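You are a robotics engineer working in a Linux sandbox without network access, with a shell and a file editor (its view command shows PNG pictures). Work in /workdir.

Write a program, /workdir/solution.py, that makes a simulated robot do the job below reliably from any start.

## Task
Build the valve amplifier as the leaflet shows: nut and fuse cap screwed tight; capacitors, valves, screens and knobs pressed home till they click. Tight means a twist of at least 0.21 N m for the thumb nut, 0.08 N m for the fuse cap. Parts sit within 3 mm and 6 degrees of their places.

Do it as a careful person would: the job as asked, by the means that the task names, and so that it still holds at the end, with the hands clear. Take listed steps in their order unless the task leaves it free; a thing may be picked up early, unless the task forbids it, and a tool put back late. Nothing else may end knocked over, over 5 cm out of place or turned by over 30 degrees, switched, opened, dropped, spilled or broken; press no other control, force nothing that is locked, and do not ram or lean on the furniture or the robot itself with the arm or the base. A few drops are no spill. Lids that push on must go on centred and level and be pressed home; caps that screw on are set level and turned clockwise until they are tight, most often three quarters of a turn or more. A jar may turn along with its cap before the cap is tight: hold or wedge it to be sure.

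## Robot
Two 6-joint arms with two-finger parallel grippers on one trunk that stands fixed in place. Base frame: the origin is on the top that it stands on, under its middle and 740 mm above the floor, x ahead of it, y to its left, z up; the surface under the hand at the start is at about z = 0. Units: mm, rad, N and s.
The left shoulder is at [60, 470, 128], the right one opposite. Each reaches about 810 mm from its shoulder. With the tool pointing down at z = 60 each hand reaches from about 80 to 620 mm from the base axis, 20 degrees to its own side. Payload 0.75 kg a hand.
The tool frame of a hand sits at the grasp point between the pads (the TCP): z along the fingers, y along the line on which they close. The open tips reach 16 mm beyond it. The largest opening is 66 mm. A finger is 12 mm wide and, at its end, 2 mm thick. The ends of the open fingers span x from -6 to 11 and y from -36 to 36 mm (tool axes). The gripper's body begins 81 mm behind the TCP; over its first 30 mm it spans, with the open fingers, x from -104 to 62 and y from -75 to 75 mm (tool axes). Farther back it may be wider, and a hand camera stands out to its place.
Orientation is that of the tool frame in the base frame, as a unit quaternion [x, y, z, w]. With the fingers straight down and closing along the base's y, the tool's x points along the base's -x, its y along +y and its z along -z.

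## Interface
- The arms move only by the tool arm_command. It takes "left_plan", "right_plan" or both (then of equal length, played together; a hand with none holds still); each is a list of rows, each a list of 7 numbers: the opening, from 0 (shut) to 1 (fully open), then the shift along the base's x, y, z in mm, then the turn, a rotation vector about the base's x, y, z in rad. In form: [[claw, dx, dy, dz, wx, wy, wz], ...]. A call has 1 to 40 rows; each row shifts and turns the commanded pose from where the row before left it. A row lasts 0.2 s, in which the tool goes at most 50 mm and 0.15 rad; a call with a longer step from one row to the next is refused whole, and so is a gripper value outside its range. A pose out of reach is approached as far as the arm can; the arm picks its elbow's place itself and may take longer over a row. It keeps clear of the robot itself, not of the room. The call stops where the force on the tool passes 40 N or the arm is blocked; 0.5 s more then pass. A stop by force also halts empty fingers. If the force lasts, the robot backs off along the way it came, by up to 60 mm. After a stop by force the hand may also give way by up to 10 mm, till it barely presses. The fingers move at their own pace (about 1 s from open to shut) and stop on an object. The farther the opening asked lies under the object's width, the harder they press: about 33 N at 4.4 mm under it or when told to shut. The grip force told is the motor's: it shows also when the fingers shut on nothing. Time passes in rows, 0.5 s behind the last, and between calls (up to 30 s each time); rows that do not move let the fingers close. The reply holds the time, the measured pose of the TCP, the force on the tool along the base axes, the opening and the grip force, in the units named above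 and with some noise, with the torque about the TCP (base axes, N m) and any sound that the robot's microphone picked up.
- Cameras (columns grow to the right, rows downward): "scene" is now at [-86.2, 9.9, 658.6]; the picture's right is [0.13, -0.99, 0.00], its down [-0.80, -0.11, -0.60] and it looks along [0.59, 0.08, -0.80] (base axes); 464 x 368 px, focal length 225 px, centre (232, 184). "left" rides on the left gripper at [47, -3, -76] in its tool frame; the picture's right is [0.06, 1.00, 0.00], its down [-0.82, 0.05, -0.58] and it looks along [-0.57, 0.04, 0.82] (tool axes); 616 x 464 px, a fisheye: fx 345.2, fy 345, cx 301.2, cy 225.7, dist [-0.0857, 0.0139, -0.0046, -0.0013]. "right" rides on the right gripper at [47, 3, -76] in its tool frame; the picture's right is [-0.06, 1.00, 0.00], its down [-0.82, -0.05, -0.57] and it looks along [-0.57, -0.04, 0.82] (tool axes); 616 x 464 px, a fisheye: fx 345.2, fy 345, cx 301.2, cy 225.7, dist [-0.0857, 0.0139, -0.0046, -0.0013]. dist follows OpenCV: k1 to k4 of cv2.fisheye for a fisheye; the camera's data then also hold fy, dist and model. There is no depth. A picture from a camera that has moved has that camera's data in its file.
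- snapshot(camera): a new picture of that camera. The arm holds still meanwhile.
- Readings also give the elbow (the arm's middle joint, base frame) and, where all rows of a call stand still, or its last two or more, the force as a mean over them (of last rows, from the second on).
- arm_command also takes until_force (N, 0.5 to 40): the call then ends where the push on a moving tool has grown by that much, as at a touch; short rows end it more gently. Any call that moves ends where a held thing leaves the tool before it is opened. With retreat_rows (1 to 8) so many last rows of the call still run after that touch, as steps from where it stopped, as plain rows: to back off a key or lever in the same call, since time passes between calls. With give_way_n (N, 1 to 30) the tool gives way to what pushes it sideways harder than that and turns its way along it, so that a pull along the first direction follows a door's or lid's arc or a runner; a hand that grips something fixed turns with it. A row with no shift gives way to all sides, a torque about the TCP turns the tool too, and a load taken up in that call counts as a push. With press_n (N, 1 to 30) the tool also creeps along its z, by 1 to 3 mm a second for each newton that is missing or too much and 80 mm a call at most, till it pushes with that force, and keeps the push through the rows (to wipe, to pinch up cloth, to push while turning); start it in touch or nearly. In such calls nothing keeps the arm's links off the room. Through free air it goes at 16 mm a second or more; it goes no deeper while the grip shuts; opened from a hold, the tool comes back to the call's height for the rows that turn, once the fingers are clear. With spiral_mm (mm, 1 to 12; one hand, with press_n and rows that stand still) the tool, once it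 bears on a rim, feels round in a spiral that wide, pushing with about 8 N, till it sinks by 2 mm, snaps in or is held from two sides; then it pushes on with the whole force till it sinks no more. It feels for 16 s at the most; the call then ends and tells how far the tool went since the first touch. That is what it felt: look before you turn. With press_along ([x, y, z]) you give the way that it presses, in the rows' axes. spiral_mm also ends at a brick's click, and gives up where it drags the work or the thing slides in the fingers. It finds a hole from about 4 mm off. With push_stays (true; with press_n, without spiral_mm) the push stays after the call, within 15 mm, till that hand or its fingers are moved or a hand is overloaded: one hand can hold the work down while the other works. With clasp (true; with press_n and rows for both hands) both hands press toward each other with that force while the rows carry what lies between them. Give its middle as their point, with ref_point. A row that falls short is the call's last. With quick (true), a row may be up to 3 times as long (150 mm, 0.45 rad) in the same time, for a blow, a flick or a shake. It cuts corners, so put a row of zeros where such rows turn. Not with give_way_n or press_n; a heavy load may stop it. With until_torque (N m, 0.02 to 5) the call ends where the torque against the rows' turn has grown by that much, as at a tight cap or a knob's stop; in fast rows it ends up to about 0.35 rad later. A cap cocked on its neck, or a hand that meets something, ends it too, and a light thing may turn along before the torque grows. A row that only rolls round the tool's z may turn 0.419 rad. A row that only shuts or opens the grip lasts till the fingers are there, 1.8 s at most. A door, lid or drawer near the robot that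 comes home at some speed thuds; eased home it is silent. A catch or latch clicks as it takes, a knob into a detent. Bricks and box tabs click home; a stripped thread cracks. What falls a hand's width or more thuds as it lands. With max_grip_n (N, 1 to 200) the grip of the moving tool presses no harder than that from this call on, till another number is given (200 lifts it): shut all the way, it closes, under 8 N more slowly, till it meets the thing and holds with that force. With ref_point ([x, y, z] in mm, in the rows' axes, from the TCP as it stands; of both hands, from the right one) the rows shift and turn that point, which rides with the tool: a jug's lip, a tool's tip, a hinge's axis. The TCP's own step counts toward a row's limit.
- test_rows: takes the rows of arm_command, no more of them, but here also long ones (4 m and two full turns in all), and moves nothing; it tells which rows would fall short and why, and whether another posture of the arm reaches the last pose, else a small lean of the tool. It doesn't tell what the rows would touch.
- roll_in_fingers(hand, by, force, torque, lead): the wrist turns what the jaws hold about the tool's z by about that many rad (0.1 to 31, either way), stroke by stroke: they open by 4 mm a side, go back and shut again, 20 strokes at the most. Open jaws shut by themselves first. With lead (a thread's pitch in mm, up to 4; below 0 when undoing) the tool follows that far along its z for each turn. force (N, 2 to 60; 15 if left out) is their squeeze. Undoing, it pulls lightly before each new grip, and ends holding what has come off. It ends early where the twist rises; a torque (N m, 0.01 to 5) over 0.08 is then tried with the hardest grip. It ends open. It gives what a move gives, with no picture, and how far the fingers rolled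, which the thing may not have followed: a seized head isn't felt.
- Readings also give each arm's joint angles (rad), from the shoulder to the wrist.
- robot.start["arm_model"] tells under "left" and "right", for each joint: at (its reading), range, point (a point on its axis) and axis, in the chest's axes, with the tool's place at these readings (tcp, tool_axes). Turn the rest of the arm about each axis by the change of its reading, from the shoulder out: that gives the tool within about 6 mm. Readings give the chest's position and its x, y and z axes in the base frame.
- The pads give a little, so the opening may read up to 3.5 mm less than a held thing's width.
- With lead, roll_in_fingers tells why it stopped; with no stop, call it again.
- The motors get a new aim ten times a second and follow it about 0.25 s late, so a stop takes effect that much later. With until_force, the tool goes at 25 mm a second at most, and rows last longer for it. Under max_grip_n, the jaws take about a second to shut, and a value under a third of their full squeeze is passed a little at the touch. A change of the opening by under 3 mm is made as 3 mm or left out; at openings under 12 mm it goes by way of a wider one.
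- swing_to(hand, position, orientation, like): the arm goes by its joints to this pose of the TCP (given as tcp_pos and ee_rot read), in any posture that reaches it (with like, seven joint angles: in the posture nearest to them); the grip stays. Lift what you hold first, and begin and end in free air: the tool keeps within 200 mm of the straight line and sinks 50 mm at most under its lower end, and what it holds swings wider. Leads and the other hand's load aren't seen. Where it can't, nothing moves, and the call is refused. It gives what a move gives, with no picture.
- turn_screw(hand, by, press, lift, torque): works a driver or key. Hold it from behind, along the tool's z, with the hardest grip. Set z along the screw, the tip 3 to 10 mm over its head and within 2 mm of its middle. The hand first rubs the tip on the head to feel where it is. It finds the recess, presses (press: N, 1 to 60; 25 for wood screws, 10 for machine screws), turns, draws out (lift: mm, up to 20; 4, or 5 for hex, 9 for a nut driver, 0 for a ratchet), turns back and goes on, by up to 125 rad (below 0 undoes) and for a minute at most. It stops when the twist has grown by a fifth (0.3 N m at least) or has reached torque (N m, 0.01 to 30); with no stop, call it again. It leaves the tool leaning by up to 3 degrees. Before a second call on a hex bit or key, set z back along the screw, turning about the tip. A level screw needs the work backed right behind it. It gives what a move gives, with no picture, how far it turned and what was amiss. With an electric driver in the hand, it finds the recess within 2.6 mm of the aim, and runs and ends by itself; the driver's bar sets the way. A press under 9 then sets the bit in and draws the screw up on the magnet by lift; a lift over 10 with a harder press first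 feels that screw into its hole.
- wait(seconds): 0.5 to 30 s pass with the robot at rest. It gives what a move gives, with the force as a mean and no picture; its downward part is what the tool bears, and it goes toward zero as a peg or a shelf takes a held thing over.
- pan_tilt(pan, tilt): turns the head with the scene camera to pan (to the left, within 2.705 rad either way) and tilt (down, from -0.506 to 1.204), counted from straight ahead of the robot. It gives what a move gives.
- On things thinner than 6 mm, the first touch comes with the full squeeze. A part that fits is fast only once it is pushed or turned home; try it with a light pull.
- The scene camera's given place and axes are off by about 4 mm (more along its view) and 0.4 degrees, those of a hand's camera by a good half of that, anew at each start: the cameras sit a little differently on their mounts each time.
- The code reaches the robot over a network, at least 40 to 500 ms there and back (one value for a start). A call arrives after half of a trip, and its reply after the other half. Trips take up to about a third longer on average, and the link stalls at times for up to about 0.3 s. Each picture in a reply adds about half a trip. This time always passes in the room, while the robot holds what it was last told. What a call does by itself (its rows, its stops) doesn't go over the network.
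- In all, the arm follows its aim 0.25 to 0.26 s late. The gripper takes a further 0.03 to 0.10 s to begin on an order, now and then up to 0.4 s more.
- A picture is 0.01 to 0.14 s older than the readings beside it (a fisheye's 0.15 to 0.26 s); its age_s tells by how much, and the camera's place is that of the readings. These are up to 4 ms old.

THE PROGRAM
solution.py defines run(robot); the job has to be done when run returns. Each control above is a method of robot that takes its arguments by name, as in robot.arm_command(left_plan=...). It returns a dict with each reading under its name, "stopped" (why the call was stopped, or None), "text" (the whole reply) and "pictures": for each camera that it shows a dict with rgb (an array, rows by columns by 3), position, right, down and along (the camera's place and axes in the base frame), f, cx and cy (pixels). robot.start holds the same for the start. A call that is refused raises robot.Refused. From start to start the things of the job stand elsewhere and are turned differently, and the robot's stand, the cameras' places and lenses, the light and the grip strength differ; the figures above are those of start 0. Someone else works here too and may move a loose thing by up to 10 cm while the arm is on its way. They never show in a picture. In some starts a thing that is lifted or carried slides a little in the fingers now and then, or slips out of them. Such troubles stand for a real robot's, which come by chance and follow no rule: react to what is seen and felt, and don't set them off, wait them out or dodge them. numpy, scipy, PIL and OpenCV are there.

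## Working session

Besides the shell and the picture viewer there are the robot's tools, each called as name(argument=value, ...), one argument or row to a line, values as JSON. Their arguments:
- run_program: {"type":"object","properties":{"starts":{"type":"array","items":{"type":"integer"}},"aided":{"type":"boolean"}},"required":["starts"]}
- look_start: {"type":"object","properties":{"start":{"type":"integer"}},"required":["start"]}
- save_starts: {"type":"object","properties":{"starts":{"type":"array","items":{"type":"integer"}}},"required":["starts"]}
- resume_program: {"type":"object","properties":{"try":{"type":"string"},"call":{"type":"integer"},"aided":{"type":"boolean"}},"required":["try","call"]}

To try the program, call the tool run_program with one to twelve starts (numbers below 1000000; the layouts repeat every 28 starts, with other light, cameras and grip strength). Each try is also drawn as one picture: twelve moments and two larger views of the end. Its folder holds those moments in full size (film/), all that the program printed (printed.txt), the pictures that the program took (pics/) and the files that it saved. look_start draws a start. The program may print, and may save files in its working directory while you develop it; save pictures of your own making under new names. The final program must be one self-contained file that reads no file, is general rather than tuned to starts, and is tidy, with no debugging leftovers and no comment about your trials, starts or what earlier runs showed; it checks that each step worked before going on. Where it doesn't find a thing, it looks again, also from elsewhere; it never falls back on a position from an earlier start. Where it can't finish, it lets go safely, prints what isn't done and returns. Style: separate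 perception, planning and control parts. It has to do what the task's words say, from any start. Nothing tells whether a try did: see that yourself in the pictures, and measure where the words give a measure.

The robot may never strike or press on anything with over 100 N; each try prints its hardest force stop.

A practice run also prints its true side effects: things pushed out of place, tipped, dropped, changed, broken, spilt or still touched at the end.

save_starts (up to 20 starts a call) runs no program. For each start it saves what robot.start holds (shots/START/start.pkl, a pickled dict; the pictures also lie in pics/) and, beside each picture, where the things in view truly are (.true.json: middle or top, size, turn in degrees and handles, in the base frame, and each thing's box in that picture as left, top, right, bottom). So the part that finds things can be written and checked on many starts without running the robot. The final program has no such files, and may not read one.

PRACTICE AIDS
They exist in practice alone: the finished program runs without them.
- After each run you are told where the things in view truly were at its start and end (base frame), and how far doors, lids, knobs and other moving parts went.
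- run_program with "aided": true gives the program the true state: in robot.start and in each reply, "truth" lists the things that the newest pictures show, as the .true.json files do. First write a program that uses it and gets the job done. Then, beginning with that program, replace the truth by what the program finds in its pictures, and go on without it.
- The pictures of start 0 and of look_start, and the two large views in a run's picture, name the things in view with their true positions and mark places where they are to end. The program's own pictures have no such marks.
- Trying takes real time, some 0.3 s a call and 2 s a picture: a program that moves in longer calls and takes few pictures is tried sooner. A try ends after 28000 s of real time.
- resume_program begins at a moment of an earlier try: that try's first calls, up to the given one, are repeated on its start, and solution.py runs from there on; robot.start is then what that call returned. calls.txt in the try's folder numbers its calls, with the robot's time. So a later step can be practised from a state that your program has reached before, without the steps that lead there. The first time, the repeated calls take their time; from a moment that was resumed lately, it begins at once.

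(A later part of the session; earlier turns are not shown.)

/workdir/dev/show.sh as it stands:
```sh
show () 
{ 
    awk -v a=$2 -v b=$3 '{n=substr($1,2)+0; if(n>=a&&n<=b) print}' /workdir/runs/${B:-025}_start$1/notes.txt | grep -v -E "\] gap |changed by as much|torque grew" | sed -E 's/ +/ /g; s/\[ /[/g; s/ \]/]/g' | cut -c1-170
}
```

```bash
cd /workdir/dev; cat src/50_scout.py src/28_deck.py
```

```text
# =====================================================================================================
# Control: looking around
# =====================================================================================================

class Scout:
    """Takes the cameras around: calibrates the arms, maps the table and keeps track of the parts."""

    NEAR, EVERYWHERE = 150, 2000

    def __init__(self, rig):
        self.rig, self.model = rig, rig.calibration
        self.room, self.spots, self.views = None, None, {}

    def find_furniture(self):
        for pan in (None, 0.0, 0.35, -0.35):
            if pan is not None:
                self.rig.call("pan_tilt", pan=pan, tilt=1.0)
            picture = self.rig.overview()
            chassis = find_chassis(picture)
            if chassis is not None:
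                self.model.new_chassis_place(chassis)
                leaflet = find_leaflet(picture, chassis)
                room = self.room = self.rig.room = Room(self.model, leaflet, find_wall(picture, leaflet) - 8)
                spots = room.cells[::4, ::4].reshape(-1, 3) + UP * 10
                spots = spots[room.in_work_area(spots) & (spots[:, 0] < 670) & (room.from_furniture(spots) > 12)]
                self.spots = np.r_[spots, carry(chassis, DECK_SPOTS[1::4, 1::4].reshape(-1, 3))]
                return
        raise Trouble("the chassis is not to be seen")

    def set_up_camera(self, hand):
        picture = Picture(self.rig.robot.start["pictures"][hand.side])
        picture.block_fingers(picture.place @ inverse(self.model.mounts[hand.side]), MAX_GAP)
        wood = self.spots[~self.room.hidden(picture.eye, self.spots) & (self.room.from_furniture(self.spots) > 25)]
        hand.balance = white_balance(picture, wood)
        self.views[hand.side] = ViewPlanner(self.room, hand.side, picture)

    def view(self, hand, index):
        """A picture from one of the planned views, or from as far towards it as the arm gets."""
        try:
            hand.travel(self.views[hand.side].postures[index], rest=3)
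        except Trouble:
            hand.send(hand.still(3))
        return hand.look()

    def sight_chassis(self, picture, rough):
        """Adds what the picture tells of the chassis to the calibration; tells whether it was made out."""
        side, joints, _ = picture.taken
        camera = inverse(self.model.chassis) @ picture.place
        if rough:
            camera = search_chassis(picture, camera)
        camera, information, share = track_chassis(picture, camera, picture.blocked, [], np.array([10] * 3 + [0.1] * 3))
        if share > 0.6:
            self.model.add(side, joints, camera, information)
        return share > 0.6

    def survey_with(self, hand, unseen):
        """Calibrates one arm on the chassis, then looks at the unseen spots of its side. Returns the pictures."""
        side, views = hand.side, self.views[hand.side]
        cover, pictures, sighted = views.coverage(self.spots), [], 0
        while sighted < 6:
            index = views.for_calibration(hand.posture)
            if index is None or len(pictures) > 14:
                raise Trouble(f"the {side} hand's camera does not make out the chassis")
            pictures.append(self.view(hand, index))
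            sighted += self.sight_chassis(pictures[-1], sighted < 3)
            unseen &= ~cover[index] | (sighted < 3)
        own = (self.spots[:, 1] > self.model.chassis[1, 3] - 40) | (side == "right")
        for _ in range(10):
            index = views.for_table(cover[:, unseen & own], hand.posture)
            if index is None:
                break
            pictures.append(self.view(hand, index))
            self.sight_chassis(pictures[-1], False)
            unseen &= ~cover[index]
        hand.park()
        self.model.mounts[side] = camera_seat(pictures, self.model.mounts[side])
        for _ in range(3):
            self.model.refit()
        return pictures

    def survey(self):
        for hand in self.rig.hands.values():
            hand.correct(hand.parking, 200, 0)
        self.find_furniture()
        unseen, pictures = (self.spots[:, 0] > 30) & (self.spots[:, 2] < DECK), []
        for hand in self.rig.hands.values():
            self.set_up_camera(hand)
            pictures += self.survey_with(hand, unseen)
        for picture in pictures:
            self.rig.place(picture)
        self.book(take_stock(pictures, self.room, KIT), pictures)

    def book(self, parts, pictures):
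        self.room.parts += parts
        for picture in pictures:
            self.room.bare |= bare_cells(picture, self.room.cells)
        self.room.update_clutter()

    def search(self, kind, near, radius):
        """Looks around a place anew and books a part of this kind that shows on the table or the deck there."""
        spots = self.spots[np.linalg.norm((self.spots - near)[:, :2], axis=1) < radius]
        unseen, pictures = np.ones(len(spots), bool), []
        for side in sorted(SIDES, key=lambda side: np.linalg.norm(self.model.arms[side].shoulder - near)):
            hand, views = self.rig.hands[side], self.views[side]
            hand.claw = 1.0
            views.refresh()
            cover = views.coverage(spots)
            for _ in range(10):
                index = views.for_table(cover[:, unseen], hand.posture)
                if index is None:
                    break
                pictures.append(self.view(self.rig.use(side), index))
                unseen &= ~cover[index]
        if kind is FUSE and not self.room.loose(EMPTY_STAND):
            kind = FUSE_STAND
        found = take_stock(pictures, self.room, {kind: 1}, self.room.parts, any_state=kind is not FUSE_STAND)
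        if not found and kind is not FUSE_STAND:
            found = find_fallen(pictures, self.room, kind)
        note('search', kind.name, radius, [(f.middle, f.state, round(f.fit, 2)) for f in found])
        self.book(found, pictures)

    def inspect(self, part, move):
        """Looks at a part from close by, if need be from several sides, and books it as it is seen."""
        hand, pictures, found = self.rig.use(move.side), [], False
        hand.claw = 1.0
        while len(pictures) < 2 + found:
            tool = lookout(self.room, hand.side, part, move.take.tool, [picture.eye for picture in pictures])
            if tool is None:
                raise Trouble(f"the {hand.side} hand gets no view of the {part.kind.name}")
            hand.travel(hand.arm.solve(tool), rest=3)
            pictures.append(hand.look())
            seen = (fit_fallen(pictures, self.room, part.kind, part.middle, 12) if part.astray
                    else seen_close(pictures[-1], part))
            note('look', part.kind.name, seen.state, 'fit', float(seen.fit), 'view', seen.view, 'way', float(part.way_round), float(seen.way_round), 'moved', seen.middle - part.middle, 'turn', math.degrees(math.acos(np.clip(seen.axis @ part.axis, -1, 1))))
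            if seen.fit > 0.17:
                self.room.parts[self.room.parts.index(part)] = seen
                part, found = seen, True
                if len(pictures) > 1 if part.astray else part.state != LYING or part.way_round > 0.35:
                    break
        if not found:
            self.room.parts.remove(part)
            self.search(payload(part).kind, part.middle, self.NEAR)
            raise Trouble(f"the {part.kind.name} is not where it was")
        return part

    def chassis_seen(self, picture, held, doubt):
        """The chassis frame as a hand's camera sees it past the part in the fingers, or None.

        The chassis may have slid on the table by about so many mm.
        """
        side, joints, _ = picture.taken
        guess = inverse(self.model.chassis) @ picture.place
        parts = (*self.room.parts, *self.room.seated, held)
        blocked = picture.behind([row for part in parts for row in part.cylinders()])
        covered, spread = ["BOLT"] * bool(self.room.filled), np.array([2.0] * 3 + [0.008] * 3)
        for slid in (False, True):
            start = slide_chassis(picture, guess, doubt) if slid else guess
            camera, information, share = track_chassis(picture, start, blocked, covered, spread)
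            note('track', float(share), 'shift', (picture.place @ inverse(camera) @ inverse(self.model.chassis) @ np.r_[held.foot, 1])[:3] - held.foot)
            if share > (0.45 if slid else 0.6):
                self.model.new_chassis_place(picture.place @ inverse(camera))
                self.model.add(side, joints, camera, information)
                self.rig.place(picture)
                return picture.place @ inverse(camera)
        return None

    def find_chassis_again(self, hand, kind, held):
        """Looks for the chassis from further off, with a part held in the fingers."""
        views = self.views[hand.side]
        views.refresh(hand.load)
        for doubt in (16, 45, 45):
            index = views.for_calibration(hand.posture)
            if index is not None:
                picture = self.view(hand, index)
                if self.chassis_seen(picture, Part.at(kind, hand.tool @ held), doubt) is not None:
                    return
        raise Trouble("the chassis is not where it was")


# =====================================================================================================
# Perception: a part that has fallen onto the chassis
# =====================================================================================================

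DECK_SPOTS = np.stack(np.meshgrid(np.arange(-155, 156, 5), np.arange(-95, 96, 5), [DECK + 10]), -1)


def prints_on_deck(chassis):
    """Rows of middle, axis, radius and half height that cover the transformer's pad and the labels."""
    named = {**VALVE_RINGS, **CLIP_RINGS, **DIALS, "FUSE": FUSE_HOLDER}
    labels = [(*carry(chassis, [x, y - 24, DECK]), *chassis[:3, 0], 3.5, 3.6 * len(name))
              for name, (x, y, *_) in named.items()]
    return [(*carry(chassis, [*BOLT, DECK]), *UP, PAD_RADIUS, 0), *labels]


@lru_cache(maxsize=1)
def deck_looks(picture, room):
    """The looks of a picture in which all that lacks the deck's blue, and is no known thing, counts towards a part."""
    chassis, known = room.calibration.chassis, [part for part in room.parts if not part.astray] + room.seated
    pixels = np.moveaxis(np.indices(picture.blocked.shape)[::-1], 0, -1)
    deck = (np.abs(carry(inverse(chassis), picture.on_level(pixels, DECK))[..., :2]) + 3 < DECK_HALF).all(-1)
    unknown = picture.behind([row for part in known for row in part.cylinders()]) == 0
    bare = picture.behind(room.fittings() + prints_on_deck(chassis)) == 0
    looks, values, usual = looks_of(picture), tones(picture), deck & bare & unknown
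    warm, green, light = np.moveaxis(values - (np.median(values[usual], 0) if usual.any() else 0), -1, 0)
    odd = np.max([(np.abs(warm) - 0.13) * 14, (np.abs(green) - 0.06) * 20, light * 4 - 2, -light * 4 - 3.2], 0)
    odd = np.clip(odd, -1, 1) * (picture.blocked == 0)
    vivid = np.isin(np.arange(len(looks)), (BLUE, GREEN, RED, ORANGE, YELLOW))[:, None, None]
    on_deck = np.where(odd < 0, odd, odd * unknown * np.where(bare, (1 + looks) / 2, vivid * np.maximum(looks, 0)))
    on_deck[MIRROR:] = np.maximum(on_deck[MIRROR:], 0)
    return np.where(deck, on_deck, np.minimum(looks, 0.3 * vivid * unknown)).astype(np.float32)


def fallen(kind, guesses):
    """Feet and axes for rows of a part's middle (x, y), its height over the deck and its axis."""
    axes = unit(guesses[:, 3:])
    heights = DECK + guesses[:, 2] + kind.radius * np.hypot(*axes[:, :2].T) + kind.height / 2 * np.abs(axes[:, 2])
    return np.c_[guesses[:, :2], heights] - axes * kind.height / 2, axes


def fit_fallen(pictures, room, kind, near, doubt):
    """The pose, at any tilt, of a part on the deck that best fits all of these pictures."""
    radius, random = math.hypot(kind.radius, kind.height / 2) + doubt, np.random.default_rng(0)
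    patches = [Patch(p, near, radius, 1000, deck_looks(p, room)) for p in pictures if p.sees(near[None])[0]]
    size = 1000 * max(2 * kind.height / kind.radius / math.pi, 1) * (kind.radius / radius) ** 2 * (len(patches) + 0.2)

    def score(guesses):
        feet, axes = fallen(kind, guesses)
        slant = np.minimum(np.abs(axes[:, 2]), np.hypot(*axes[:, :2].T))
        return sum(p.scores(kind, feet, axes) for p in patches) / size - 0.008 * np.abs(guesses[:, 2]) - 0.03 * slant

    fits = []
    for state in ways_to_rest(kind):
        guesses = np.c_[near[:2] + random.normal(size=(400, 2)) * doubt / 2, random.uniform(0, 2 * math.pi, 400)]
        guesses = np.c_[guesses[:, :2], np.zeros(400), resting(kind, state, guesses)[1]]
        for spread in (1.0, 0.4):
            best, value = climb(score, guesses, spread * np.array([5, 5, 3, 0.2, 0.2, 0.2]), 3, 200)
            guesses = best[None]
        fits.append(Part(kind, *(rows[0] for rows in fallen(kind, guesses)), value, 1.0, 1.0))
    return max(fits, key=lambda part: part.fit)


def find_fallen(pictures, room, kind):
    """A list of the part of this kind that the pictures show on the deck, if there is one."""
    spots, looks = carry(room.calibration.chassis, DECK_SPOTS.reshape(-1, 3)), [look for *_, look in kind.pieces]
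    pictures = [picture for picture in pictures if picture.sees(spots).mean() > 0.05]
    hints, finds, size = np.zeros(len(spots)), [], min(kind.radius, kind.height / 2)
    for picture in pictures:
        image = np.maximum(deck_looks(picture, room)[looks].max(0), 0)
        hints += sample(cv2.GaussianBlur(image, (0, 0), 2 + size / 3), picture.project(spots))
    for _ in range(3):
        if hints.max() > 0.15:
            near = spots[hints.argmax()]
            hints[np.linalg.norm(spots - near, axis=1) < 30] = 0
            find = fit_fallen(pictures, room, kind, near, 12 + kind.height / 4)
            borne = room.from_furniture(find.middle * [1, 1, 0] + UP * DECK) < 1
            if find.fit > 0.17 and borne and room.from_known(find.core, room.cylinders()).min() > size - 6:
                finds.append(find)
    return sorted(finds, key=lambda find: -find.fit)[:1]
```

```bash
cd /workdir/runs; for s in 392 396 397 398 403 414 419 434; do echo "== $s"; grep -E "=====|TROUBLE|GIVEN|EXERCISE" 038_start$s/notes.txt | sed -E 's/ +/ /g' | cut -c1-120; done
```

```text
== 392
[51 119s] ===== transformer
[60 167s] EXERCISE drop ring transformer [14.4 41.7 96.4]
[62 170s] TROUBLE exercise: slipped
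[108 268s] ===== clamp disc
[128 304s] ===== V2
[137 327s] EXERCISE drop green valve [ -6.1 -43.5 86. ]
[139 330s] TROUBLE exercise: slipped
[194 447s] ===== screen V2
[203 474s] EXERCISE drop valve screen [ 56.3 21.7 103.3]
[205 477s] TROUBLE exercise: slipped
[261 595s] ===== screen V2
[296 661s] ===== screen V2
[328 722s] ===== screen V2
[361 784s] GIVEN UP screen V2 the valve screen does not click home
[361 784s] ===== V5
[407 876s] ===== GAIN
[416 900s] EXERCISE drop red knob [ 23.3 -51.1 83.7]
[418 904s] TROUBLE exercise: slipped
== 396
[51 122s] ===== transformer
[62 173s] EXERCISE drop ring transformer [ 78.4 -38. 101.1]
[64 177s] TROUBLE exercise: slipped
[132 315s] ===== clamp disc
[141 332s] EXERCISE drop clamp disc [-25.7 -23.8 88.4]
[143 335s] TROUBLE exercise: slipped
[184 427s] ===== thumb nut
[194 450s] EXERCISE drop thumb nut [ -8.3 -63. 90.9]
[196 454s] TROUBLE exercise: slipped
[395 1065s] TROUBLE the thumb nut does not get tight
[398 1068s] GIVEN UP thumb nut the thumb nut does not get tight
[398 1068s] ===== V1
[409 1105s] EXERCISE drop red valve [31.3 43.6 95.7]
[411 1108s] TROUBLE exercise: slipped
[471 1243s] ===== TONE
[480 1263s] EXERCISE drop blue knob [ 65. -58.5 82.8]
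[482 1266s] TROUBLE exercise: slipped
== 397
[49 125s] ===== transformer
[68 190s] ===== clamp disc
[80 216s] EXERCISE drop clamp disc [59.3 1.2 92.2]
[82 219s] TROUBLE exercise: slipped
[132 328s] ===== fuse
[143 353s] EXERCISE drop fuse [ 69.4 -57.7 81.3]
[145 356s] TROUBLE exercise: slipped
[152 366s] TROUBLE no fuse is to be seen where a hand gets at it
[198 488s] TROUBLE the fuse is not in the fingers
[209 509s] TROUBLE the fuse is not where it was
[209 509s] TROUBLE no fuse is to be seen where a hand gets at it
[288 714s] ===== V2
[300 746s] EXERCISE drop green valve [-82.8 -63.1 84.7]
[302 750s] TROUBLE exercise: slipped
[381 912s] ===== screen V2
[390 935s] EXERCISE drop valve screen [-57.3 -52.5 103.9]
[392 938s] TROUBLE exercise: slipped
[476 1155s] ===== screen V2
[515 1229s] ===== screen V2
[567 1324s] ===== screen V2
[610 1405s] GIVEN UP screen V2 the valve screen does not click home
[610 1405s] ===== GAIN
== 398
[53 135s] ===== transformer
[62 184s] EXERCISE drop ring transformer [ 54.2 47. 105. ]
[64 188s] TROUBLE exercise: slipped
[106 274s] ===== clamp disc
[115 294s] EXERCISE drop clamp disc [ 5.6 3.3 88.1]
[117 297s] TROUBLE exercise: slipped
[165 402s] ===== C1
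[175 424s] EXERCISE drop capacitor [-107.7 -69.6 97.8]
[177 428s] TROUBLE exercise: slipped
[230 543s] ===== V5
[239 566s] EXERCISE drop black valve [-55.1 -50.8 116.9]
[241 570s] TROUBLE exercise: slipped
[311 728s] ===== V5
[351 807s] ===== V5
[393 886s] ===== V5
[436 968s] GIVEN UP V5 the black valve does not click home
[436 968s] ===== GAIN
[445 990s] EXERCISE drop red knob [ 97.8 -59.3 79.1]
[447 993s] TROUBLE exercise: slipped
== 403
[51 110s] ===== transformer
[60 155s] EXERCISE drop ring transformer [-67.5 6.6 106.7]
[62 158s] TROUBLE exercise: slipped
[107 246s] ===== clamp disc
[116 262s] EXERCISE drop clamp disc [-29.4 40.6 86.5]
[118 266s] TROUBLE exercise: slipped
[135 303s] TROUBLE the clamp disc is not in the fingers
[145 323s] TROUBLE the clamp disc is not in the fingers
[156 343s] TROUBLE the clamp disc is not where it was
[195 431s] ===== thumb nut
[205 448s] EXERCISE drop thumb nut [-109.6 -47.2 76.5]
[207 451s] TROUBLE exercise: slipped
[319 739s] ===== V1
[381 847s] ===== TONE
== 414
[49 120s] ===== transformer
[58 170s] EXERCISE drop ring transformer [-80.1 -42.4 103.6]
[60 174s] TROUBLE exercise: slipped
[92 247s] TROUBLE the part has slipped out of the fingers
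[127 308s] ===== clamp disc
[145 338s] ===== thumb nut
[155 362s] EXERCISE drop thumb nut [88.2 12. 80.3]
[157 365s] TROUBLE exercise: slipped
[247 589s] TROUBLE the part has slipped out of the fingers
[250 593s] GIVEN UP thumb nut the part has slipped out of the fingers
[250 593s] ===== C1
[260 617s] EXERCISE drop capacitor [ -8. -40.4 94. ]
[262 620s] TROUBLE exercise: slipped
[319 742s] ===== GAIN
[328 761s] EXERCISE drop red knob [ 8.4 -2.2 87.8]
[330 764s] TROUBLE exercise: slipped
[378 894s] TROUBLE the red knob is not where it was
== 419
[51 127s] ===== transformer
[60 172s] EXERCISE drop ring transformer [-23.2 -32.1 93.3]
[62 177s] TROUBLE exercise: slipped
[114 284s] ===== clamp disc
[121 297s] TROUBLE the clamp disc is not in the fingers
[132 312s] TROUBLE the clamp disc is not where it was
[141 333s] EXERCISE drop clamp disc [-40.7 -54. 91.8]
[143 336s] TROUBLE exercise: slipped
[158 372s] TROUBLE the clamp disc is not in the fingers
[169 400s] TROUBLE the clamp disc is not in the fingers
[182 431s] TROUBLE the clamp disc is not where it was
[182 431s] GIVEN UP clamp disc the clamp disc is not where it was
[182 431s] ===== C1
[191 484s] EXERCISE drop capacitor [106.7 34.6 100.5]
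[193 487s] TROUBLE exercise: slipped
[241 594s] ===== GAIN
[250 614s] TROUBLE the right arm does not reach that far
[307 720s] ===== GAIN
[341 784s] ===== GAIN
[378 854s] ===== GAIN
[411 919s] GIVEN UP GAIN the red knob does not click home
[411 919s] ===== TONE
== 434
[49 122s] ===== transformer
[58 171s] EXERCISE drop ring transformer [ 16.5 2.9 107.3]
[60 175s] TROUBLE exercise: slipped
[102 272s] ===== clamp disc
[111 291s] EXERCISE drop clamp disc [-82.3 -69.5 86.5]
[113 295s] TROUBLE exercise: slipped
[154 392s] ===== thumb nut
[165 420s] EXERCISE drop thumb nut [91.8 -4.6 79.1]
[167 423s] TROUBLE exercise: slipped
[207 509s] TROUBLE no thumb nut is to be seen where a hand gets at it
[260 676s] TROUBLE the thumb nut is not where it was
[304 800s] TROUBLE the thumb nut is not where it was
[438 1078s] TROUBLE the thumb nut has come off its thread
[476 1167s] TROUBLE no thumb nut is to be seen where a hand gets at it
[476 1167s] GIVEN UP thumb nut no thumb nut is to be seen where a hand gets at it
[476 1167s] ===== fuse
[514 1251s] ===== V1
```

```bash
cd /workdir/dev; . ./show.sh; B=038 show 392 205 330
```

```text
[205 477s] TROUBLE exercise: slipped
[213 492s] search valve screen 150 [(([504.8, -50.8, 14.5]), 'lying', np.float64(0.16))]
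[216 504s] look valve screen lying fit 0.97 view 1.00 way 1.79 3.00 moved [-0.7 0.6 0.] turn 1.30
[216 504s] plan left 50 44.44 6.00 [168.1 352.7 14.5] [0.6 0.8 0.] -> (([180., 300., 26.]), 'standing')
[217 507s] left hand out of reach, approached as far as the arm can: row 6 (row 6: the arm would meet the robot's body; short by 17.0 mm and 0.035 rad)
[217 507s] TRAVEL STOP 22
[220 512s] settled 1 [1.4 -0.7 -2.7] [0.2 0.1 0.5]
[222 516s] at False [-0.2 0.3 -1.6] [2.7 2.3 14.9]
[223 518s] at False [-0.3 0.3 -1.4] [-0.4 4.2 17.6]
[224 520s] taken [-20. -0.2 29.8] [43.6 0.1 -37.2]
[227 528s] settled 1 [-1.3 0.7 -0.2] [0.1 -0. 0.4]
[228 530s] touch z off 0.21 [2.8 -1.6 0.]
[232 538s] look valve screen standing fit 0.86 view 1.00 way 1.00 0.00 moved [-0.5 0.1 0.] turn 0.00
[232 538s] plan left 0 0.02 16.00 [181. 299.8 26.] [0. 0. 1.] -> None
[233 540s] settled 0 [0.2 0.7 -2.3] [0.2 0.1 -0.3]
[235 545s] at False [-0.8 0.7 0.1] [0.9 -0.2 3.]
[236 547s] taken [3.6 -0.4 39.9] [-0. 0. -57.3]
[240 554s] in hand [-0. -0. -0.8 0. -0.1 0.]
[240 554s] track 0.97 shift [-0.4 0.9 0.3]
[241 556s] settled 1 [-0. 0.2 -0.3] [-0.1 -0.2 0.]
[242 559s] over [0.1 0.2 8.3] [0. -0.9 2.2]
[243 561s] settled 1 [-0.2 0.1 0.7] [-0.1 0. 0.]
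[244 563s] first [0.7 0.1 -3.1] [1.4 -1.2 4.]
[245 564s] peck [0.9 -0. -7.5] [-0.1 -0.1] [2.4 -1.4 3.4] 27.30 False
[246 566s] down [0.9 0.1 1.1] [0.1 -0.1 10.5] 27.30
[247 568s] push 8 [-0.5 1. 0.6] [-0.3 1.4 10.9] 27.30
[248 570s] push 14 [-0.5 1. 0.6] [0.5 0.1 18.1] 27.30
[249 572s] push 20 [-0.6 1.2 -1.5] [0.6 0.3 20.6] 27.30
[250 574s] push 26 [-1.2 2.3 -7.2] [5.6 -5.5 23.5] 27.30
[253 579s] ON TOP
[255 583s] settled 1 [-0.1 -0.9 1.5] [0.1 0.3 0.2]
[256 585s] down [0.2 0.3 1.4] [1. -1. 13.8] 14.10
[257 587s] push 14 [0.2 0.4 1.3] [-1.8 2.8 16.] 14.10
[258 589s] push 20 [0.2 0.2 1.1] [0.7 -1.2 26.1] 14.10
[259 591s] push 26 [0.3 0.3 1.1] [1.2 -0.1 34.2] 14.10
[261 595s] ===== screen V2
[261 595s] plan left 0 0.03 16.00 [338.8 128.5 66.3] [0. -0. 1.] -> None
[263 598s] settled 1 [-0.1 0.5 2.2] [-0.2 0. 0.1]
[265 603s] at False [-0.1 -0.6 1.5] [-0.7 -0.1 2.8]
[266 604s] taken [2.7 -0.4 39.3] [0.2 0.3 -57.3]
[271 613s] in hand [-0.3 -0. -1. -0. -0.1 0.]
[271 613s] track 0.96 shift [-0.2 0.5 0.4]
[274 619s] settled 3 [-0.2 0.3 2.7] [-0.2 0.2 -0.1]
[275 622s] over [0.6 0. 9.7] [1.3 -0.8 2.2]
[276 623s] settled 1 [0.2 -0.5 0.5] [-0.2 -0.2 0.2]
[277 625s] first [-1. -0.5 -4.6] [0.5 -1. 3.6]
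[278 627s] peck [-1.1 -0.3 -7.] [-0.3 -0.2] [1. -1.9 2.8] 27.30 False
[279 629s] down [-0.6 -0.1 0.9] [1.4 -2.6 11.9] 27.30
[280 631s] push 8 [-0.1 -0.3 0.9] [3.6 -4. 12.] 27.30
[281 633s] push 14 [-0.1 -0.2 0.9] [5.6 -7.7 19.3] 27.30
[282 635s] push 20 [-0.6 -0.1 0.] [6.6 -6.8 23.1] 27.30
[283 637s] push 26 [-2.3 2.4 -9.9] [6.8 -7.6 17.7] 27.00
[286 642s] ON TOP
[290 648s] settled 3 [0.7 -0.6 1.9] [-0.2 0. 0.1]
[291 651s] down [0.2 -0.6 1.3] [0.9 -1.2 5.3] 14.10
[292 653s] push 14 [0.2 -0.5 1.1] [-0.1 -0.4 18.2] 14.10
[293 655s] push 20 [0.1 -0.5 1.1] [0.8 -0.5 24.1] 14.10
[294 657s] push 26 [0.2 -0.5 1.] [1.9 -3.6 32.5] 14.10
[296 661s] ===== screen V2
[296 661s] plan left 0 0.03 16.00 [338.8 128.2 66.4] [-0. -0. 1.] -> None
[298 664s] settled 1 [-0.1 0. -0.5] [0.4 0.2 -0.1]
[300 668s] at False [-0.2 1.4 0.3] [1.7 -1.3 2.5]
[301 670s] taken [3.9 0.3 40.5] [0.1 0.2 -57.3]
[306 679s] in hand [-0.4 0. -1.1 -0. -0.1 0.]
[306 679s] track 0.94 shift [-0.2 0.7 0.4]
[307 681s] settled 1 [-0.8 -0.5 -0.9] [-0.3 0.1 0.]
[308 684s] over [0.5 -0.3 9.] [0.9 -1. 2.]
[309 686s] settled 1 [-0.4 0.3 1.1] [0.2 0.1 -0.1]
[310 688s] first [-0.5 -0.4 -5.] [0.6 -1.8 3.5]
[311 689s] peck [-0.6 -0.2 -7.4] [0.3 -0.2] [0.6 -1.8 2.4] 27.30 False
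[312 691s] down [-0.5 -0.1 0.9] [-0.3 0.5 9.7] 27.30
[313 693s] push 8 [-0.1 -0. 0.7] [3.1 -4.6 15.6] 27.30
[314 695s] push 14 [-0.1 -0. 0.7] [2.6 -3.1 20.6] 27.30
[315 697s] push 20 [-0. 0.4 0.2] [3.8 -5.7 23.8] 27.30
[316 699s] push 26 [-1.3 1.9 -7.5] [3.2 -3.4 20.6] 27.30
[319 705s] ON TOP
[322 710s] settled 2 [-0.7 -0.4 1.3] [0.1 0.4 0.]
[323 712s] down [-0.4 -0.2 1.3] [-2.4 3.5 8.4] 14.10
[324 714s] push 14 [-0.8 -0. 1.1] [-3.1 3. 18.5] 14.10
[325 716s] push 20 [-0.7 -0. 1.] [-1.2 1. 26.4] 14.10
[326 718s] push 26 [-0.7 -0. 1.] [2.1 -2.7 34.] 14.10
[328 722s] ===== screen V2
[328 722s] plan left 0 0.02 16.00 [338.8 128.2 66.5] [0. -0. 1.] -> None
[330 725s] settled 1 [-0.4 0.1 0.6] [0.4 0. -0.3]
```

```bash
cd /workdir/dev; . ./show.sh; B=038 show 419 241 345
```

```text
[241 594s] ===== GAIN
[244 602s] look red knob standing fit 0.74 view 1.00 way 0.00 0.00 moved [1.8 0.6 0.] turn 0.00
[244 602s] plan right 0 19.60 16.00 [498.4 -237.6 9.8] [0. 0. 1.] -> (([220. , -60. , 9.8]), 'standing')
[246 607s] settled 1 [-0.6 -0.9 -1.3] [-0.3 0.2 0.]
[248 610s] at False [0.2 -0. -0.1] [0.7 0.6 2.5]
[249 612s] taken [2.4 0.2 21.4] [0.2 -0.1 -57.3]
[250 614s] TROUBLE the right arm does not reach that far
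[254 619s] settled 1 [0.7 -0.4 0.2] [-0.3 -0.3 -0.]
[255 621s] touch z off -0.00 [-0.4 -0.8 0.1]
[259 628s] look red knob standing fit 0.76 view 1.00 way 1.00 0.00 moved [-0.6 -0.1 0.] turn 0.00
[259 628s] plan right 10 19.60 16.00 [498.2 -237.1 9.8] [0. 0. 1.] -> (([220. , -60. , 9.8]), 'standing')
[261 633s] settled 1 [1.1 -1. 1.] [0. 0. -0.1]
[263 636s] at False [-0. 1. -1.2] [1.4 0.4 3.4]
[264 638s] taken [0.5 0.7 24.1] [9.9 0.1 -56.4]
[267 645s] settled 1 [-1.2 0.4 0.5] [-0.1 0.1 0.1]
[268 647s] touch z off 0.55 [0.7 2.2 0.3]
[273 658s] look red knob standing fit 0.86 view 1.00 way 1.00 0.00 moved [1.5 -3. 0.] turn 0.00
[273 658s] plan left 0 0.50 16.00 [223. -61.9 9.8] [0. 0. 1.] -> None
[275 662s] settled 1 [-1. -0.6 -0.1] [-0.4 -0.3 -0.]
[277 666s] at False [0.3 -0.6 2.3] [1.8 -5.2 1.5]
[278 668s] taken [2.2 0.2 20.6] [0.1 0.1 -57.3]
[282 674s] in hand [0. -0. 0.5 -0. -0. -0.]
[282 674s] track 0.94 shift [-0.8 -0.4 -0.5]
[283 677s] settled 1 [0.2 -0.3 -0.3] [-0.1 -0.2 -0.3]
[284 679s] first [-0.5 0.5 -1.] [-0.5 0.7 9.5]
[284 679s] peck [-0.5 0.5 -1.] [-0.3 -0.1] [-0.5 0.7 9.5] 21.60 True
[286 681s] in hand [-0. -0. 0.5 -0. -0.1 0.]
[286 681s] track 0.98 shift [-0.8 0.1 -0.4]
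[289 686s] settled 3 [0.4 0.1 -1.4] [-0. 0.2 -0.2]
[290 688s] first [-0.3 0.5 -5.] [0.7 -0.5 2.5]
[291 690s] peck [-0. 0.2 -7.3] [-0.2 -0.1] [0.9 -1.3 3.4] 21.60 False
[292 692s] down [-0.3 0.5 1.3] [0.5 -0.6 15.3] 21.60
[293 693s] push 8 [0.4 -0.1 1.2] [-1.8 2.4 13.7] 21.60
[294 695s] push 14 [0.2 0.5 0.6] [0.4 0.7 17.3] 21.60
[295 697s] push 20 [0.3 0.4 -0.] [1.8 -0.5 22.8] 21.40
[296 699s] push 26 [0.2 0.6 -3.] [-0.9 0.5 26.7] 21.40
[299 705s] ON TOP
[301 708s] settled 1 [-0.5 0.1 1.] [0. -0.2 0.2]
[302 710s] down [1.4 -0.8 1.4] [2.6 -1.9 12.6] 13.10
[303 712s] push 14 [-0.1 -0.8 1.4] [-1. 0.4 17.] 12.20
[304 714s] push 20 [0.1 -0.5 1.1] [3.2 -1.7 26.8] 12.20
[305 716s] push 26 [0.2 -0.5 0.9] [4. -2.6 33.8] 12.20
[307 720s] ===== GAIN
[307 720s] plan left 0 0.97 16.00 [377.5 205.6 50.4] [0. 0. 1.] -> None
[309 726s] settled 1 [0.1 0.3 -0.6] [0.1 0.4 -0.]
[311 730s] at False [-0.3 0.2 0.4] [0. -1.5 2.9]
[312 731s] taken [2.4 0. 20.8] [0.2 0.3 -57.3]
[317 741s] in hand [-0.9 0. -1.1 0. 0.4 -0.]
[317 741s] track 0.95 shift [-0.7 -0.2 -0.5]
[322 750s] settled 4 [-0.2 -0.9 0.4] [-0.1 0.2 0.1]
[323 752s] first [0.2 0.6 -4.4] [2.3 -1.6 4.2]
[324 753s] peck [0.1 0.5 -8.3] [-0.1 -0.] [2.8 0. 2.9] 21.60 False
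[325 755s] down [-0.5 0.8 1.9] [-1.1 1.3 13.8] 21.60
[326 757s] push 8 [0.7 0. 1.2] [3.5 -3.1 16.2] 21.60
[327 759s] push 14 [0.6 0.2 0.9] [3. -2.8 19.6] 21.60
[328 761s] push 20 [0.4 0.4 0.2] [4.5 -4.1 24.1] 21.60
[329 762s] push 26 [0.3 0.3 -0.8] [5.7 -3.4 28.7] 21.60
[332 768s] ON TOP
[335 773s] settled 2 [-0.3 -0.1 1.7] [-0.2 -0.1 0.1]
[336 775s] down [0.8 -1. 1.7] [1.1 -0.9 14.3] 12.20
[337 777s] push 14 [-0.4 -0.5 1.4] [2. -2.1 20.8] 11.30
[338 779s] push 20 [-0.5 -0.2 1.4] [1.3 0.9 22.9] 11.30
[339 781s] push 26 [-0.5 -0.2 1.3] [4.2 -2.9 32.8] 11.30
[341 784s] ===== GAIN
[341 784s] plan left 0 0.97 16.00 [377.4 205.4 50.2] [0. -0. 1.] -> None
[343 791s] settled 1 [1.2 0.1 0.7] [-0.3 -0.1 0.1]
[345 795s] at False [-0.1 -0.1 0.8] [1. -1.4 2.2]
```

```bash
cd /workdir/dev; sed -n 95,200p src/06_parts.py; for r in /workdir/runs/02[56]_start*/notes.txt; do echo $r $(grep -c "ON TOP" $r) $(grep "=====" $r | awk '{$1="";$2="";print}' | sed 's/.*===== //' | tr '\n' ','); done | cut -c1-260
```

```text
    entry: float
    home: float
    way: str
    sunk: float = 4.2
    torque: float = 0.0
    trials: tuple = ()

    def frame(self, chassis, height):
        return shifted(chassis, chassis[:3, :3] @ [*self.at[:2], height])


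STEPS = (
    Seat("transformer", TRANSFORMER, BOLT, BOLT_TOP, BOLT_TOP, DECK, SLIDE, 5.5),
    Seat("clamp disc", DISC, BOLT, BOLT_TOP, BOLT_TOP, DECK + 30, SLIDE, 5.5),
    Seat("thumb nut", NUT, BOLT, BOLT_TOP, BOLT_TOP, DECK + 41, SCREW, 2.8, 0.21, (0.15, 0.22, 0.27, 0.33)),
    Seat("fuse", FUSE, FUSE_HOLDER, HOLDER_TOP, HOLDER_TOP, DECK, SLIDE, 5.5),
    Seat("fuse cap", FUSE_CAP, FUSE_HOLDER, DECK + 32, HOLDER_TOP, DECK + 10, SCREW, 1.1, 0.08, (0.1, 0.16)),
    *(Seat(name, CAPACITOR, CLIP_RINGS[name], RIM_TOP, RIM_TOP, DECK, PRESS) for name in ("C1", "C2")),
    *(Seat(name, GREEN_VALVE, VALVE_RINGS[name], RIM_TOP, RIM_TOP, DECK, PRESS) for name in ("V2", "V3", "V4")),
    *(Seat("screen " + name, SCREEN, VALVE_RINGS[name], DECK + 46, RIM_TOP, DECK, PRESS)
      for name in ("V2", "V3", "V4")),
    Seat("V1", RED_VALVE, VALVE_RINGS["V1"], RIM_TOP, RIM_TOP, DECK, PRESS),
    *(Seat(name, BLACK_VALVE, VALVE_RINGS[name], RIM_TOP, RIM_TOP, DECK, PRESS) for name in ("V5", "V6")),
    *(Seat(name, kind, DIALS[name], SHAFT_TOP, SHAFT_TOP, DECK + 1, PRESS)
      for name, kind in (("GAIN", RED_KNOB), ("TONE", BLUE_KNOB), ("LEVEL", YELLOW_KNOB))))


@dataclass(eq=False)
class Part:
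    """A part's pose, with how well it fits the pictures, how much of it they show and how sure its way round is.

    One that stands loose in a seat knows that seat.
    """

    kind: Kind
    foot: np.ndarray
    axis: np.ndarray
    fit: float = 0.0
    view: float = 0.0
    way_round: float = 0.0
    seat: Seat = None

    @classmethod
    def at(cls, kind, frame):
        return cls(kind, frame[:3, 3], frame[:3, 2])

    @property
    def middle(self):
        return self.foot + self.axis * self.kind.height / 2

    @property
    def state(self):
        return STANDING if self.axis[2] > 0.7 else UPSIDE_DOWN if self.axis[2] < -0.7 else LYING

    @property
    def heading(self):
        return math.atan2(self.axis[1], self.axis[0])

    @property
    def level(self):
        """The height of what it rests on."""
        return self.middle[2] - self.kind.radius * np.hypot(*self.axis[:2]) - self.kind.height / 2 * abs(self.axis[2])

    @property
    def astray(self):
        """Whether it has fallen onto the chassis, where it may rest at any tilt."""
        return self.level > DECK / 2 and not self.seat

    @property
    def topples(self):
        """Whether it is the disc on its edge."""
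        return self.kind is DISC and self.state == LYING and not self.astray

    @property
    def top(self):
        return 2 * self.middle[2] - self.level

    @property
    def core(self):
        """Points along its axis that lie a radius or more from its ends."""
        reach = max(self.kind.height / 2 - self.kind.radius, 0)
        return self.middle + np.linspace(-1, 1, 5)[:, None] * self.axis * reach

    @property
    def frame(self):
        """A frame at its foot with z along its axis; if it lies, x points straight down."""
        first, second = square_to(self.axis)
        return pose(np.column_stack([second, -first, self.axis]), self.foot)

    def reversed(self):
        head = self.foot + self.axis * self.kind.height
        return Part(self.kind, head, -self.axis, self.fit, self.view, -self.way_round)

    def at_rest(self):
        """How it ends up on the table once it is let go."""
        if not self.topples:
            return self
        fall = self.kind.radius * (1 - self.axis[2]) * heading(self.heading)
        return Part(self.kind, self.foot * [1, 1, 0] - fall, UP)

    def cylinders(self):
        """Rows of middle, axis, radius and half height."""
        kind = self.kind
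        pieces = kind.pieces if kind in (DISC, FUSE_STAND) else [(0, kind.height, kind.radius, PLAIN)]
        return [(*(self.foot + self.axis * (low + high) / 2), *self.axis, radius, (high - low) / 2)
                for low, high, radius, _ in pieces]
/workdir/runs/025_start364/notes.txt 0 transformer,clamp disc,thumb nut,fuse,fuse cap,C1,C2,V2,V3,V4,screen V2,screen V3,screen V4,V1,V5,V6,GAIN,TONE,LEVEL,
/workdir/runs/025_start367/notes.txt 1 transformer,clamp disc,thumb nut,fuse,fuse cap,C1,C2,V2,V3,V4,screen V2,screen V3,screen V2,screen V4,V1,V5,V6,GAIN,TONE,LEVEL,
/workdir/runs/025_start369/notes.txt 1 transformer,clamp disc,thumb nut,fuse,fuse cap,C1,C2,V2,V3,V4,screen V2,screen V3,screen V2,screen V4,V1,V5,V6,GAIN,TONE,LEVEL,
/workdir/runs/025_start373/notes.txt 2 transformer,clamp disc,thumb nut,fuse,fuse cap,C1,C2,V2,V3,V4,screen V2,screen V3,screen V4,screen V2,screen V3,V1,V5,V6,GAIN,TONE,LEVEL,
/workdir/runs/025_start374/notes.txt 2 transformer,clamp disc,thumb nut,fuse,fuse cap,C1,C2,V2,V3,V4,screen V2,screen V3,screen V2,screen V4,screen V4,V1,V5,V6,GAIN,TONE,LEVEL,
/workdir/runs/025_start376/notes.txt 2 transformer,clamp disc,thumb nut,fuse,fuse cap,C1,C2,V2,V3,V4,screen V2,screen V3,screen V2,screen V4,screen V2,V1,V5,V6,GAIN,TONE,LEVEL,
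/workdir/runs/025_start379/notes.txt 1 transformer,clamp disc,thumb nut,fuse,fuse cap,C1,C2,V2,V3,V4,screen V2,screen V3,screen V2,screen V4,V1,V5,V6,GAIN,TONE,LEVEL,
/workdir/runs/025_start380/notes.txt 1 transformer,clamp disc,thumb nut,fuse,fuse cap,C1,C2,V2,V3,V4,screen V2,screen V3,screen V2,screen V4,V1,V5,V6,GAIN,TONE,LEVEL,
/workdir/runs/025_start384/notes.txt 2 transformer,clamp disc,thumb nut,fuse,fuse cap,C1,C2,V2,V3,V4,screen V2,screen V3,screen V2,screen V4,screen V2,V1,V5,V6,GAIN,TONE,LEVEL,
/workdir/runs/025_start386/notes.txt 2 transformer,clamp disc,thumb nut,fuse,fuse cap,C1,C2,V2,V3,V4,screen V2,screen V3,screen V2,screen V4,screen V2,V1,V5,V6,GAIN,TONE,LEVEL,
/workdir/runs/025_start389/notes.txt 4 transformer,clamp disc,thumb nut,fuse,fuse cap,C1,C2,V2,V3,V4,screen V2,screen V3,screen V4,screen V3,screen V4,screen V3,V1,V5,V6,GAIN,TONE,LEVEL,
/workdir/runs/025_start391/notes.txt 4 transformer,clamp disc,thumb nut,fuse,fuse cap,C1,C2,V2,V3,V4,screen V2,screen V3,screen V4,screen V3,V1,V5,V6,V5,
/workdir/runs/026_start392/notes.txt 0 transformer,clamp disc,thumb nut,fuse,fuse cap,C1,C2,V2,V3,V4,screen V2,screen V3,screen V4,V1,V5,V6,GAIN,TONE,LEVEL,
/workdir/runs/026_start396/notes.txt 1 transformer,clamp disc,thumb nut,fuse,fuse cap,C1,C2,V2,V3,V4,screen V2,screen V3,screen V2,screen V4,V1,V5,V6,GAIN,TONE,LEVEL,
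/workdir/runs/026_start397/notes.txt 1 transformer,clamp disc,thumb nut,fuse,fuse cap,C1,C2,V2,V3,V4,screen V2,screen V3,screen V2,screen V4,V1,V5,V6,GAIN,TONE,LEVEL,
/workdir/runs/026_start398/notes.txt 1 transformer,clamp disc,thumb nut,fuse,fuse cap,C1,C2,V2,V3,V4,screen V2,screen V3,screen V4,screen V3,V1,V5,V6,GAIN,TONE,LEVEL,
/workdir/runs/026_start401/notes.txt 2 transformer,clamp disc,thumb nut,fuse,fuse cap,C1,C2,V2,V3,V4,screen V2,screen V3,screen V4,screen V2,screen V3,V1,V5,V6,GAIN,TONE,LEVEL,
/workdir/runs/026_start402/notes.txt 2 transformer,clamp disc,thumb nut,fuse,fuse cap,C1,C2,V2,V3,V4,screen V2,screen V3,screen V2,screen V4,V1,V5,V6,GAIN,TONE,LEVEL,
/workdir/runs/026_start403/notes.txt 1 transformer,clamp disc,thumb nut,fuse,fuse cap,C1,C2,V2,V3,V4,screen V2,screen V3,screen V4,screen V3,V1,V5,V6,GAIN,TONE,LEVEL,
/workdir/runs/026_start404/notes.txt 2 transformer,clamp disc,thumb nut,fuse,fuse cap,C1,C2,V2,V3,V4,screen V2,screen V3,screen V2,screen V4,screen V2,V1,V5,V6,GAIN,TONE,LEVEL,
/workdir/runs/026_start407/notes.txt 1 transformer,clamp disc,thumb nut,fuse,fuse cap,C1,C2,V2,V3,V4,screen V2,screen V3,screen V2,screen V4,V1,V5,V6,GAIN,TONE,LEVEL,
/workdir/runs/026_start414/notes.txt 2 transformer,clamp disc,thumb nut,fuse,fuse cap,C1,C2,V2,V3,V4,screen V2,screen V3,screen V2,screen V4,screen V2,V1,V5,V6,GAIN,TONE,LEVEL,
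/workdir/runs/026_start418/notes.txt 1 transformer,clamp disc,thumb nut,fuse,fuse cap,C1,C2,V2,V3,V4,screen V2,screen V3,screen V2,screen V4,V1,V5,V6,GAIN,TONE,LEVEL,
/workdir/runs/026_start419/notes.txt 1 transformer,clamp disc,thumb nut,fuse,fuse cap,C1,C2,V2,V3,V4,screen V2,screen V3,screen V4,screen V3,V1,V5,V6,GAIN,TONE,LEVEL,
```

```bash
cd /workdir/dev; sed -n 1,94p src/06_parts.py; ls /workdir/runs/038_start419 /workdir/runs/038_start419/film; cat /workdir/runs/038_start419/printed.txt | tail -20
```

```text
(PLAIN, WARM, WOOD, BLUE, GREEN, GREENISH, RED, REDDISH, ORANGE, YELLOW, BRASS, BAND, GREY, DARK, SHADE, LIT, SMOKY,
 SILVER, MIRROR, METAL, GLASS) = range(21)
STANDING, LYING, UPSIDE_DOWN = "standing", "lying", "upside down"


@dataclass(frozen=True)
class Kind:
    """A kind of part: a body of revolution that is built of cylinders (from, to, radius, look), foot first.

    Its sharp edges are the outlines of its walls (from, to, radius), its rims (height, radius) and a valve's dome.
    """

    name: str
    height: float
    radius: float
    key: int
    usually: str
    pieces: tuple
    walls: tuple = ()
    rims: tuple = ()
    upright: tuple = ()

    def guise(self, standing):
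        """The look that it is first spotted by, and its pieces; a standing valve shows mainly its silvered dome."""
        return (SILVER, self.upright) if standing and self.upright else (self.key, self.pieces)


def valve(name, height, radius, colour, base, plate):
    dome, shoulder = height - 0.5 * radius, 14 + 0.7 * radius
    tint = {GREEN: GREENISH, RED: REDDISH, SMOKY: SHADE}[colour]
    return Kind(name, height, radius, colour, LYING,
                ((0, 16, base, colour), (2, 5, base + 0.05, BAND if colour == SMOKY else PLAIN),
                 (16, height - 9, plate, SMOKY), (height - 9, height - 3, plate, PLAIN),
                 (18, height - 2, radius, GLASS)),
                ((0, 16, base), (shoulder, height - radius, radius), (height - 9.5, height - 6, 0.8 * radius)),
                ((-0.5, 0.97 * base), (shoulder, radius), (height - 9, 0.85 * radius)),
                ((0, 5, base, PLAIN), (5, 16, base, tint), (16, dome - 4, radius, PLAIN),
                 (dome - 1, dome + 1, 0.83 * radius, SILVER)))


def knob(name, colour):
    return Kind(name, 19.5, 11.6, colour, STANDING,
                ((0, 14.5, 11.6, SHADE), (14.5, 19.5, 11.5, colour), (19, 19.6, 2.5, LIT)),
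                ((0, 19.5, 11.5),), ((1.5, 11.4), (13.9, 11.5), (19.7, 10.4)))


TRANSFORMER = Kind("ring transformer", 30, 29, ORANGE, STANDING,
                   ((0, 30, 28.4, ORANGE), (10, 20, 29, PLAIN), (-0.1, 30.1, 3.1, SHADE)),
                   ((4, 26, 28.4), (0, 30, 20)), ((29.5, 3.4), (11.2, 29), (19.5, 28.5), (28.5, 27.5)))
DISC = Kind("clamp disc", 11, 24, GREY, STANDING, ((0, 3, 24, METAL), (3, 11, 10.8, METAL), (-0.1, 11.1, 3.1, SHADE)),
            ((0, 3, 24), (3, 11, 10.6)), ((2.5, 23.9), (11, 10.6), (10.6, 3.4)))
NUT = Kind("thumb nut", 14, 14, YELLOW, STANDING, ((0, 14, 13.8, BRASS), (-0.1, 14.1, 2.8, SHADE)),
           ((0, 14, 13.8),), ((3.8, 13.5), (14.7, 13.3), (14.7, 3.2)))
FUSE = Kind("fuse", 32, 3.2, GREY, STANDING, ((0, 32, 3.15, METAL), (6, 26, 3.2, GREY)),
            ((7, 32, 3.1),), ((7, 3.0), (26, 3.15), (32.5, 3.15)))
FUSE_CAP = Kind("fuse cap", 27, 11, SMOKY, STANDING, ((0, 27, 11, DARK), (26, 27.1, 7.3, GREY)),
                ((0, 27, 11),), ((1.5, 11), (27, 10.3), (27, 7.1)))
CAPACITOR = Kind("capacitor", 46, 15, BLUE, LYING, ((0, 45.6, 15, BLUE), (45, 46, 12, METAL)),
                 ((0, 46, 15),), ((0.5, 15), (46, 14), (46.3, 11.7)))
SCREEN = Kind("valve screen", 52, 14.5, GREY, LYING,
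              ((0, 52, 14.5, METAL), (-0.1, 1, 12.5, DARK), (51, 52.1, 4.5, DARK)),
              ((0, 52, 14.5),), ((1, 14.5), (0, 12.5), (52, 14.5), (52, 5.4)))
GREEN_VALVE = valve("green valve", 46, 10, GREEN, 9.0, 6.0)
RED_VALVE = valve("red valve", 62, 13, RED, 11.4, 7.5)
BLACK_VALVE = valve("black valve", 80, 15.5, SMOKY, 13.4, 9.5)
RED_KNOB, BLUE_KNOB, YELLOW_KNOB = knob("red knob", RED), knob("blue knob", BLUE), knob("yellow knob", YELLOW)
FUSE_STAND = Kind("fuse stand", 36, 15, GREY, STANDING,
                  ((0, 14.9, 15, PLAIN), (14, 15, 14, MIRROR), (15, 35.5, 3.2, PLAIN), (35.5, 36, 3.15, GREY)),
                  ((0, 15, 15), (15, 36, 3.15)), ((0, 15), (15, 15), (30, 3.15), (36, 3.15)))
STAND_TOP, FUSE_IN_STAND = 15.0, 4.0
EMPTY_STAND = Kind("empty fuse stand", STAND_TOP, 15, PLAIN, STANDING, ())
TUBES, EITHER_WAY_UP = (CAPACITOR, SCREEN), (TRANSFORMER, NUT, FUSE)
KIT = {TRANSFORMER: 1, DISC: 1, NUT: 1, FUSE_STAND: 1, FUSE_CAP: 1, CAPACITOR: 2, GREEN_VALVE: 3, SCREEN: 3,
       RED_VALVE: 1, BLACK_VALVE: 2, RED_KNOB: 1, BLUE_KNOB: 1, YELLOW_KNOB: 1}


SLIDE, PRESS, SCREW = "slide", "press", "screw"
LEAD_IN, PITCH = 4.5, 1.0


@dataclass(frozen=True)
class Seat:
    """A step of the leaflet: a part's place on the chassis, and the heights of its foot on the way there.

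    Above `clear` it is free to move sideways, at `entry` it meets the narrow fit, and at `home` it is to stay.
    It is surely in once it is `sunk` mm below the entry. What is screwed on is tight at `torque`, and is tried with
    each of the `trials` (N m).
    """

    name: str
    kind: Kind
    at: tuple
    clear: float
/workdir/runs/038_start419:
calls.txt
film
film.png
log.pkl
notes.txt
pics
printed.txt
solution.py

/workdir/runs/038_start419/film:
00_0s.png
01_36s.png
02_68s.png
03_108s.png
04_169s.png
05_227s.png
06_288s.png
07_364s.png
08_495s.png
09_650s.png
10_805s.png
11_959s.png
GIVEN UP clamp disc the clamp disc is not where it was
GIVEN UP GAIN the red knob does not click home
The amplifier is built.
```

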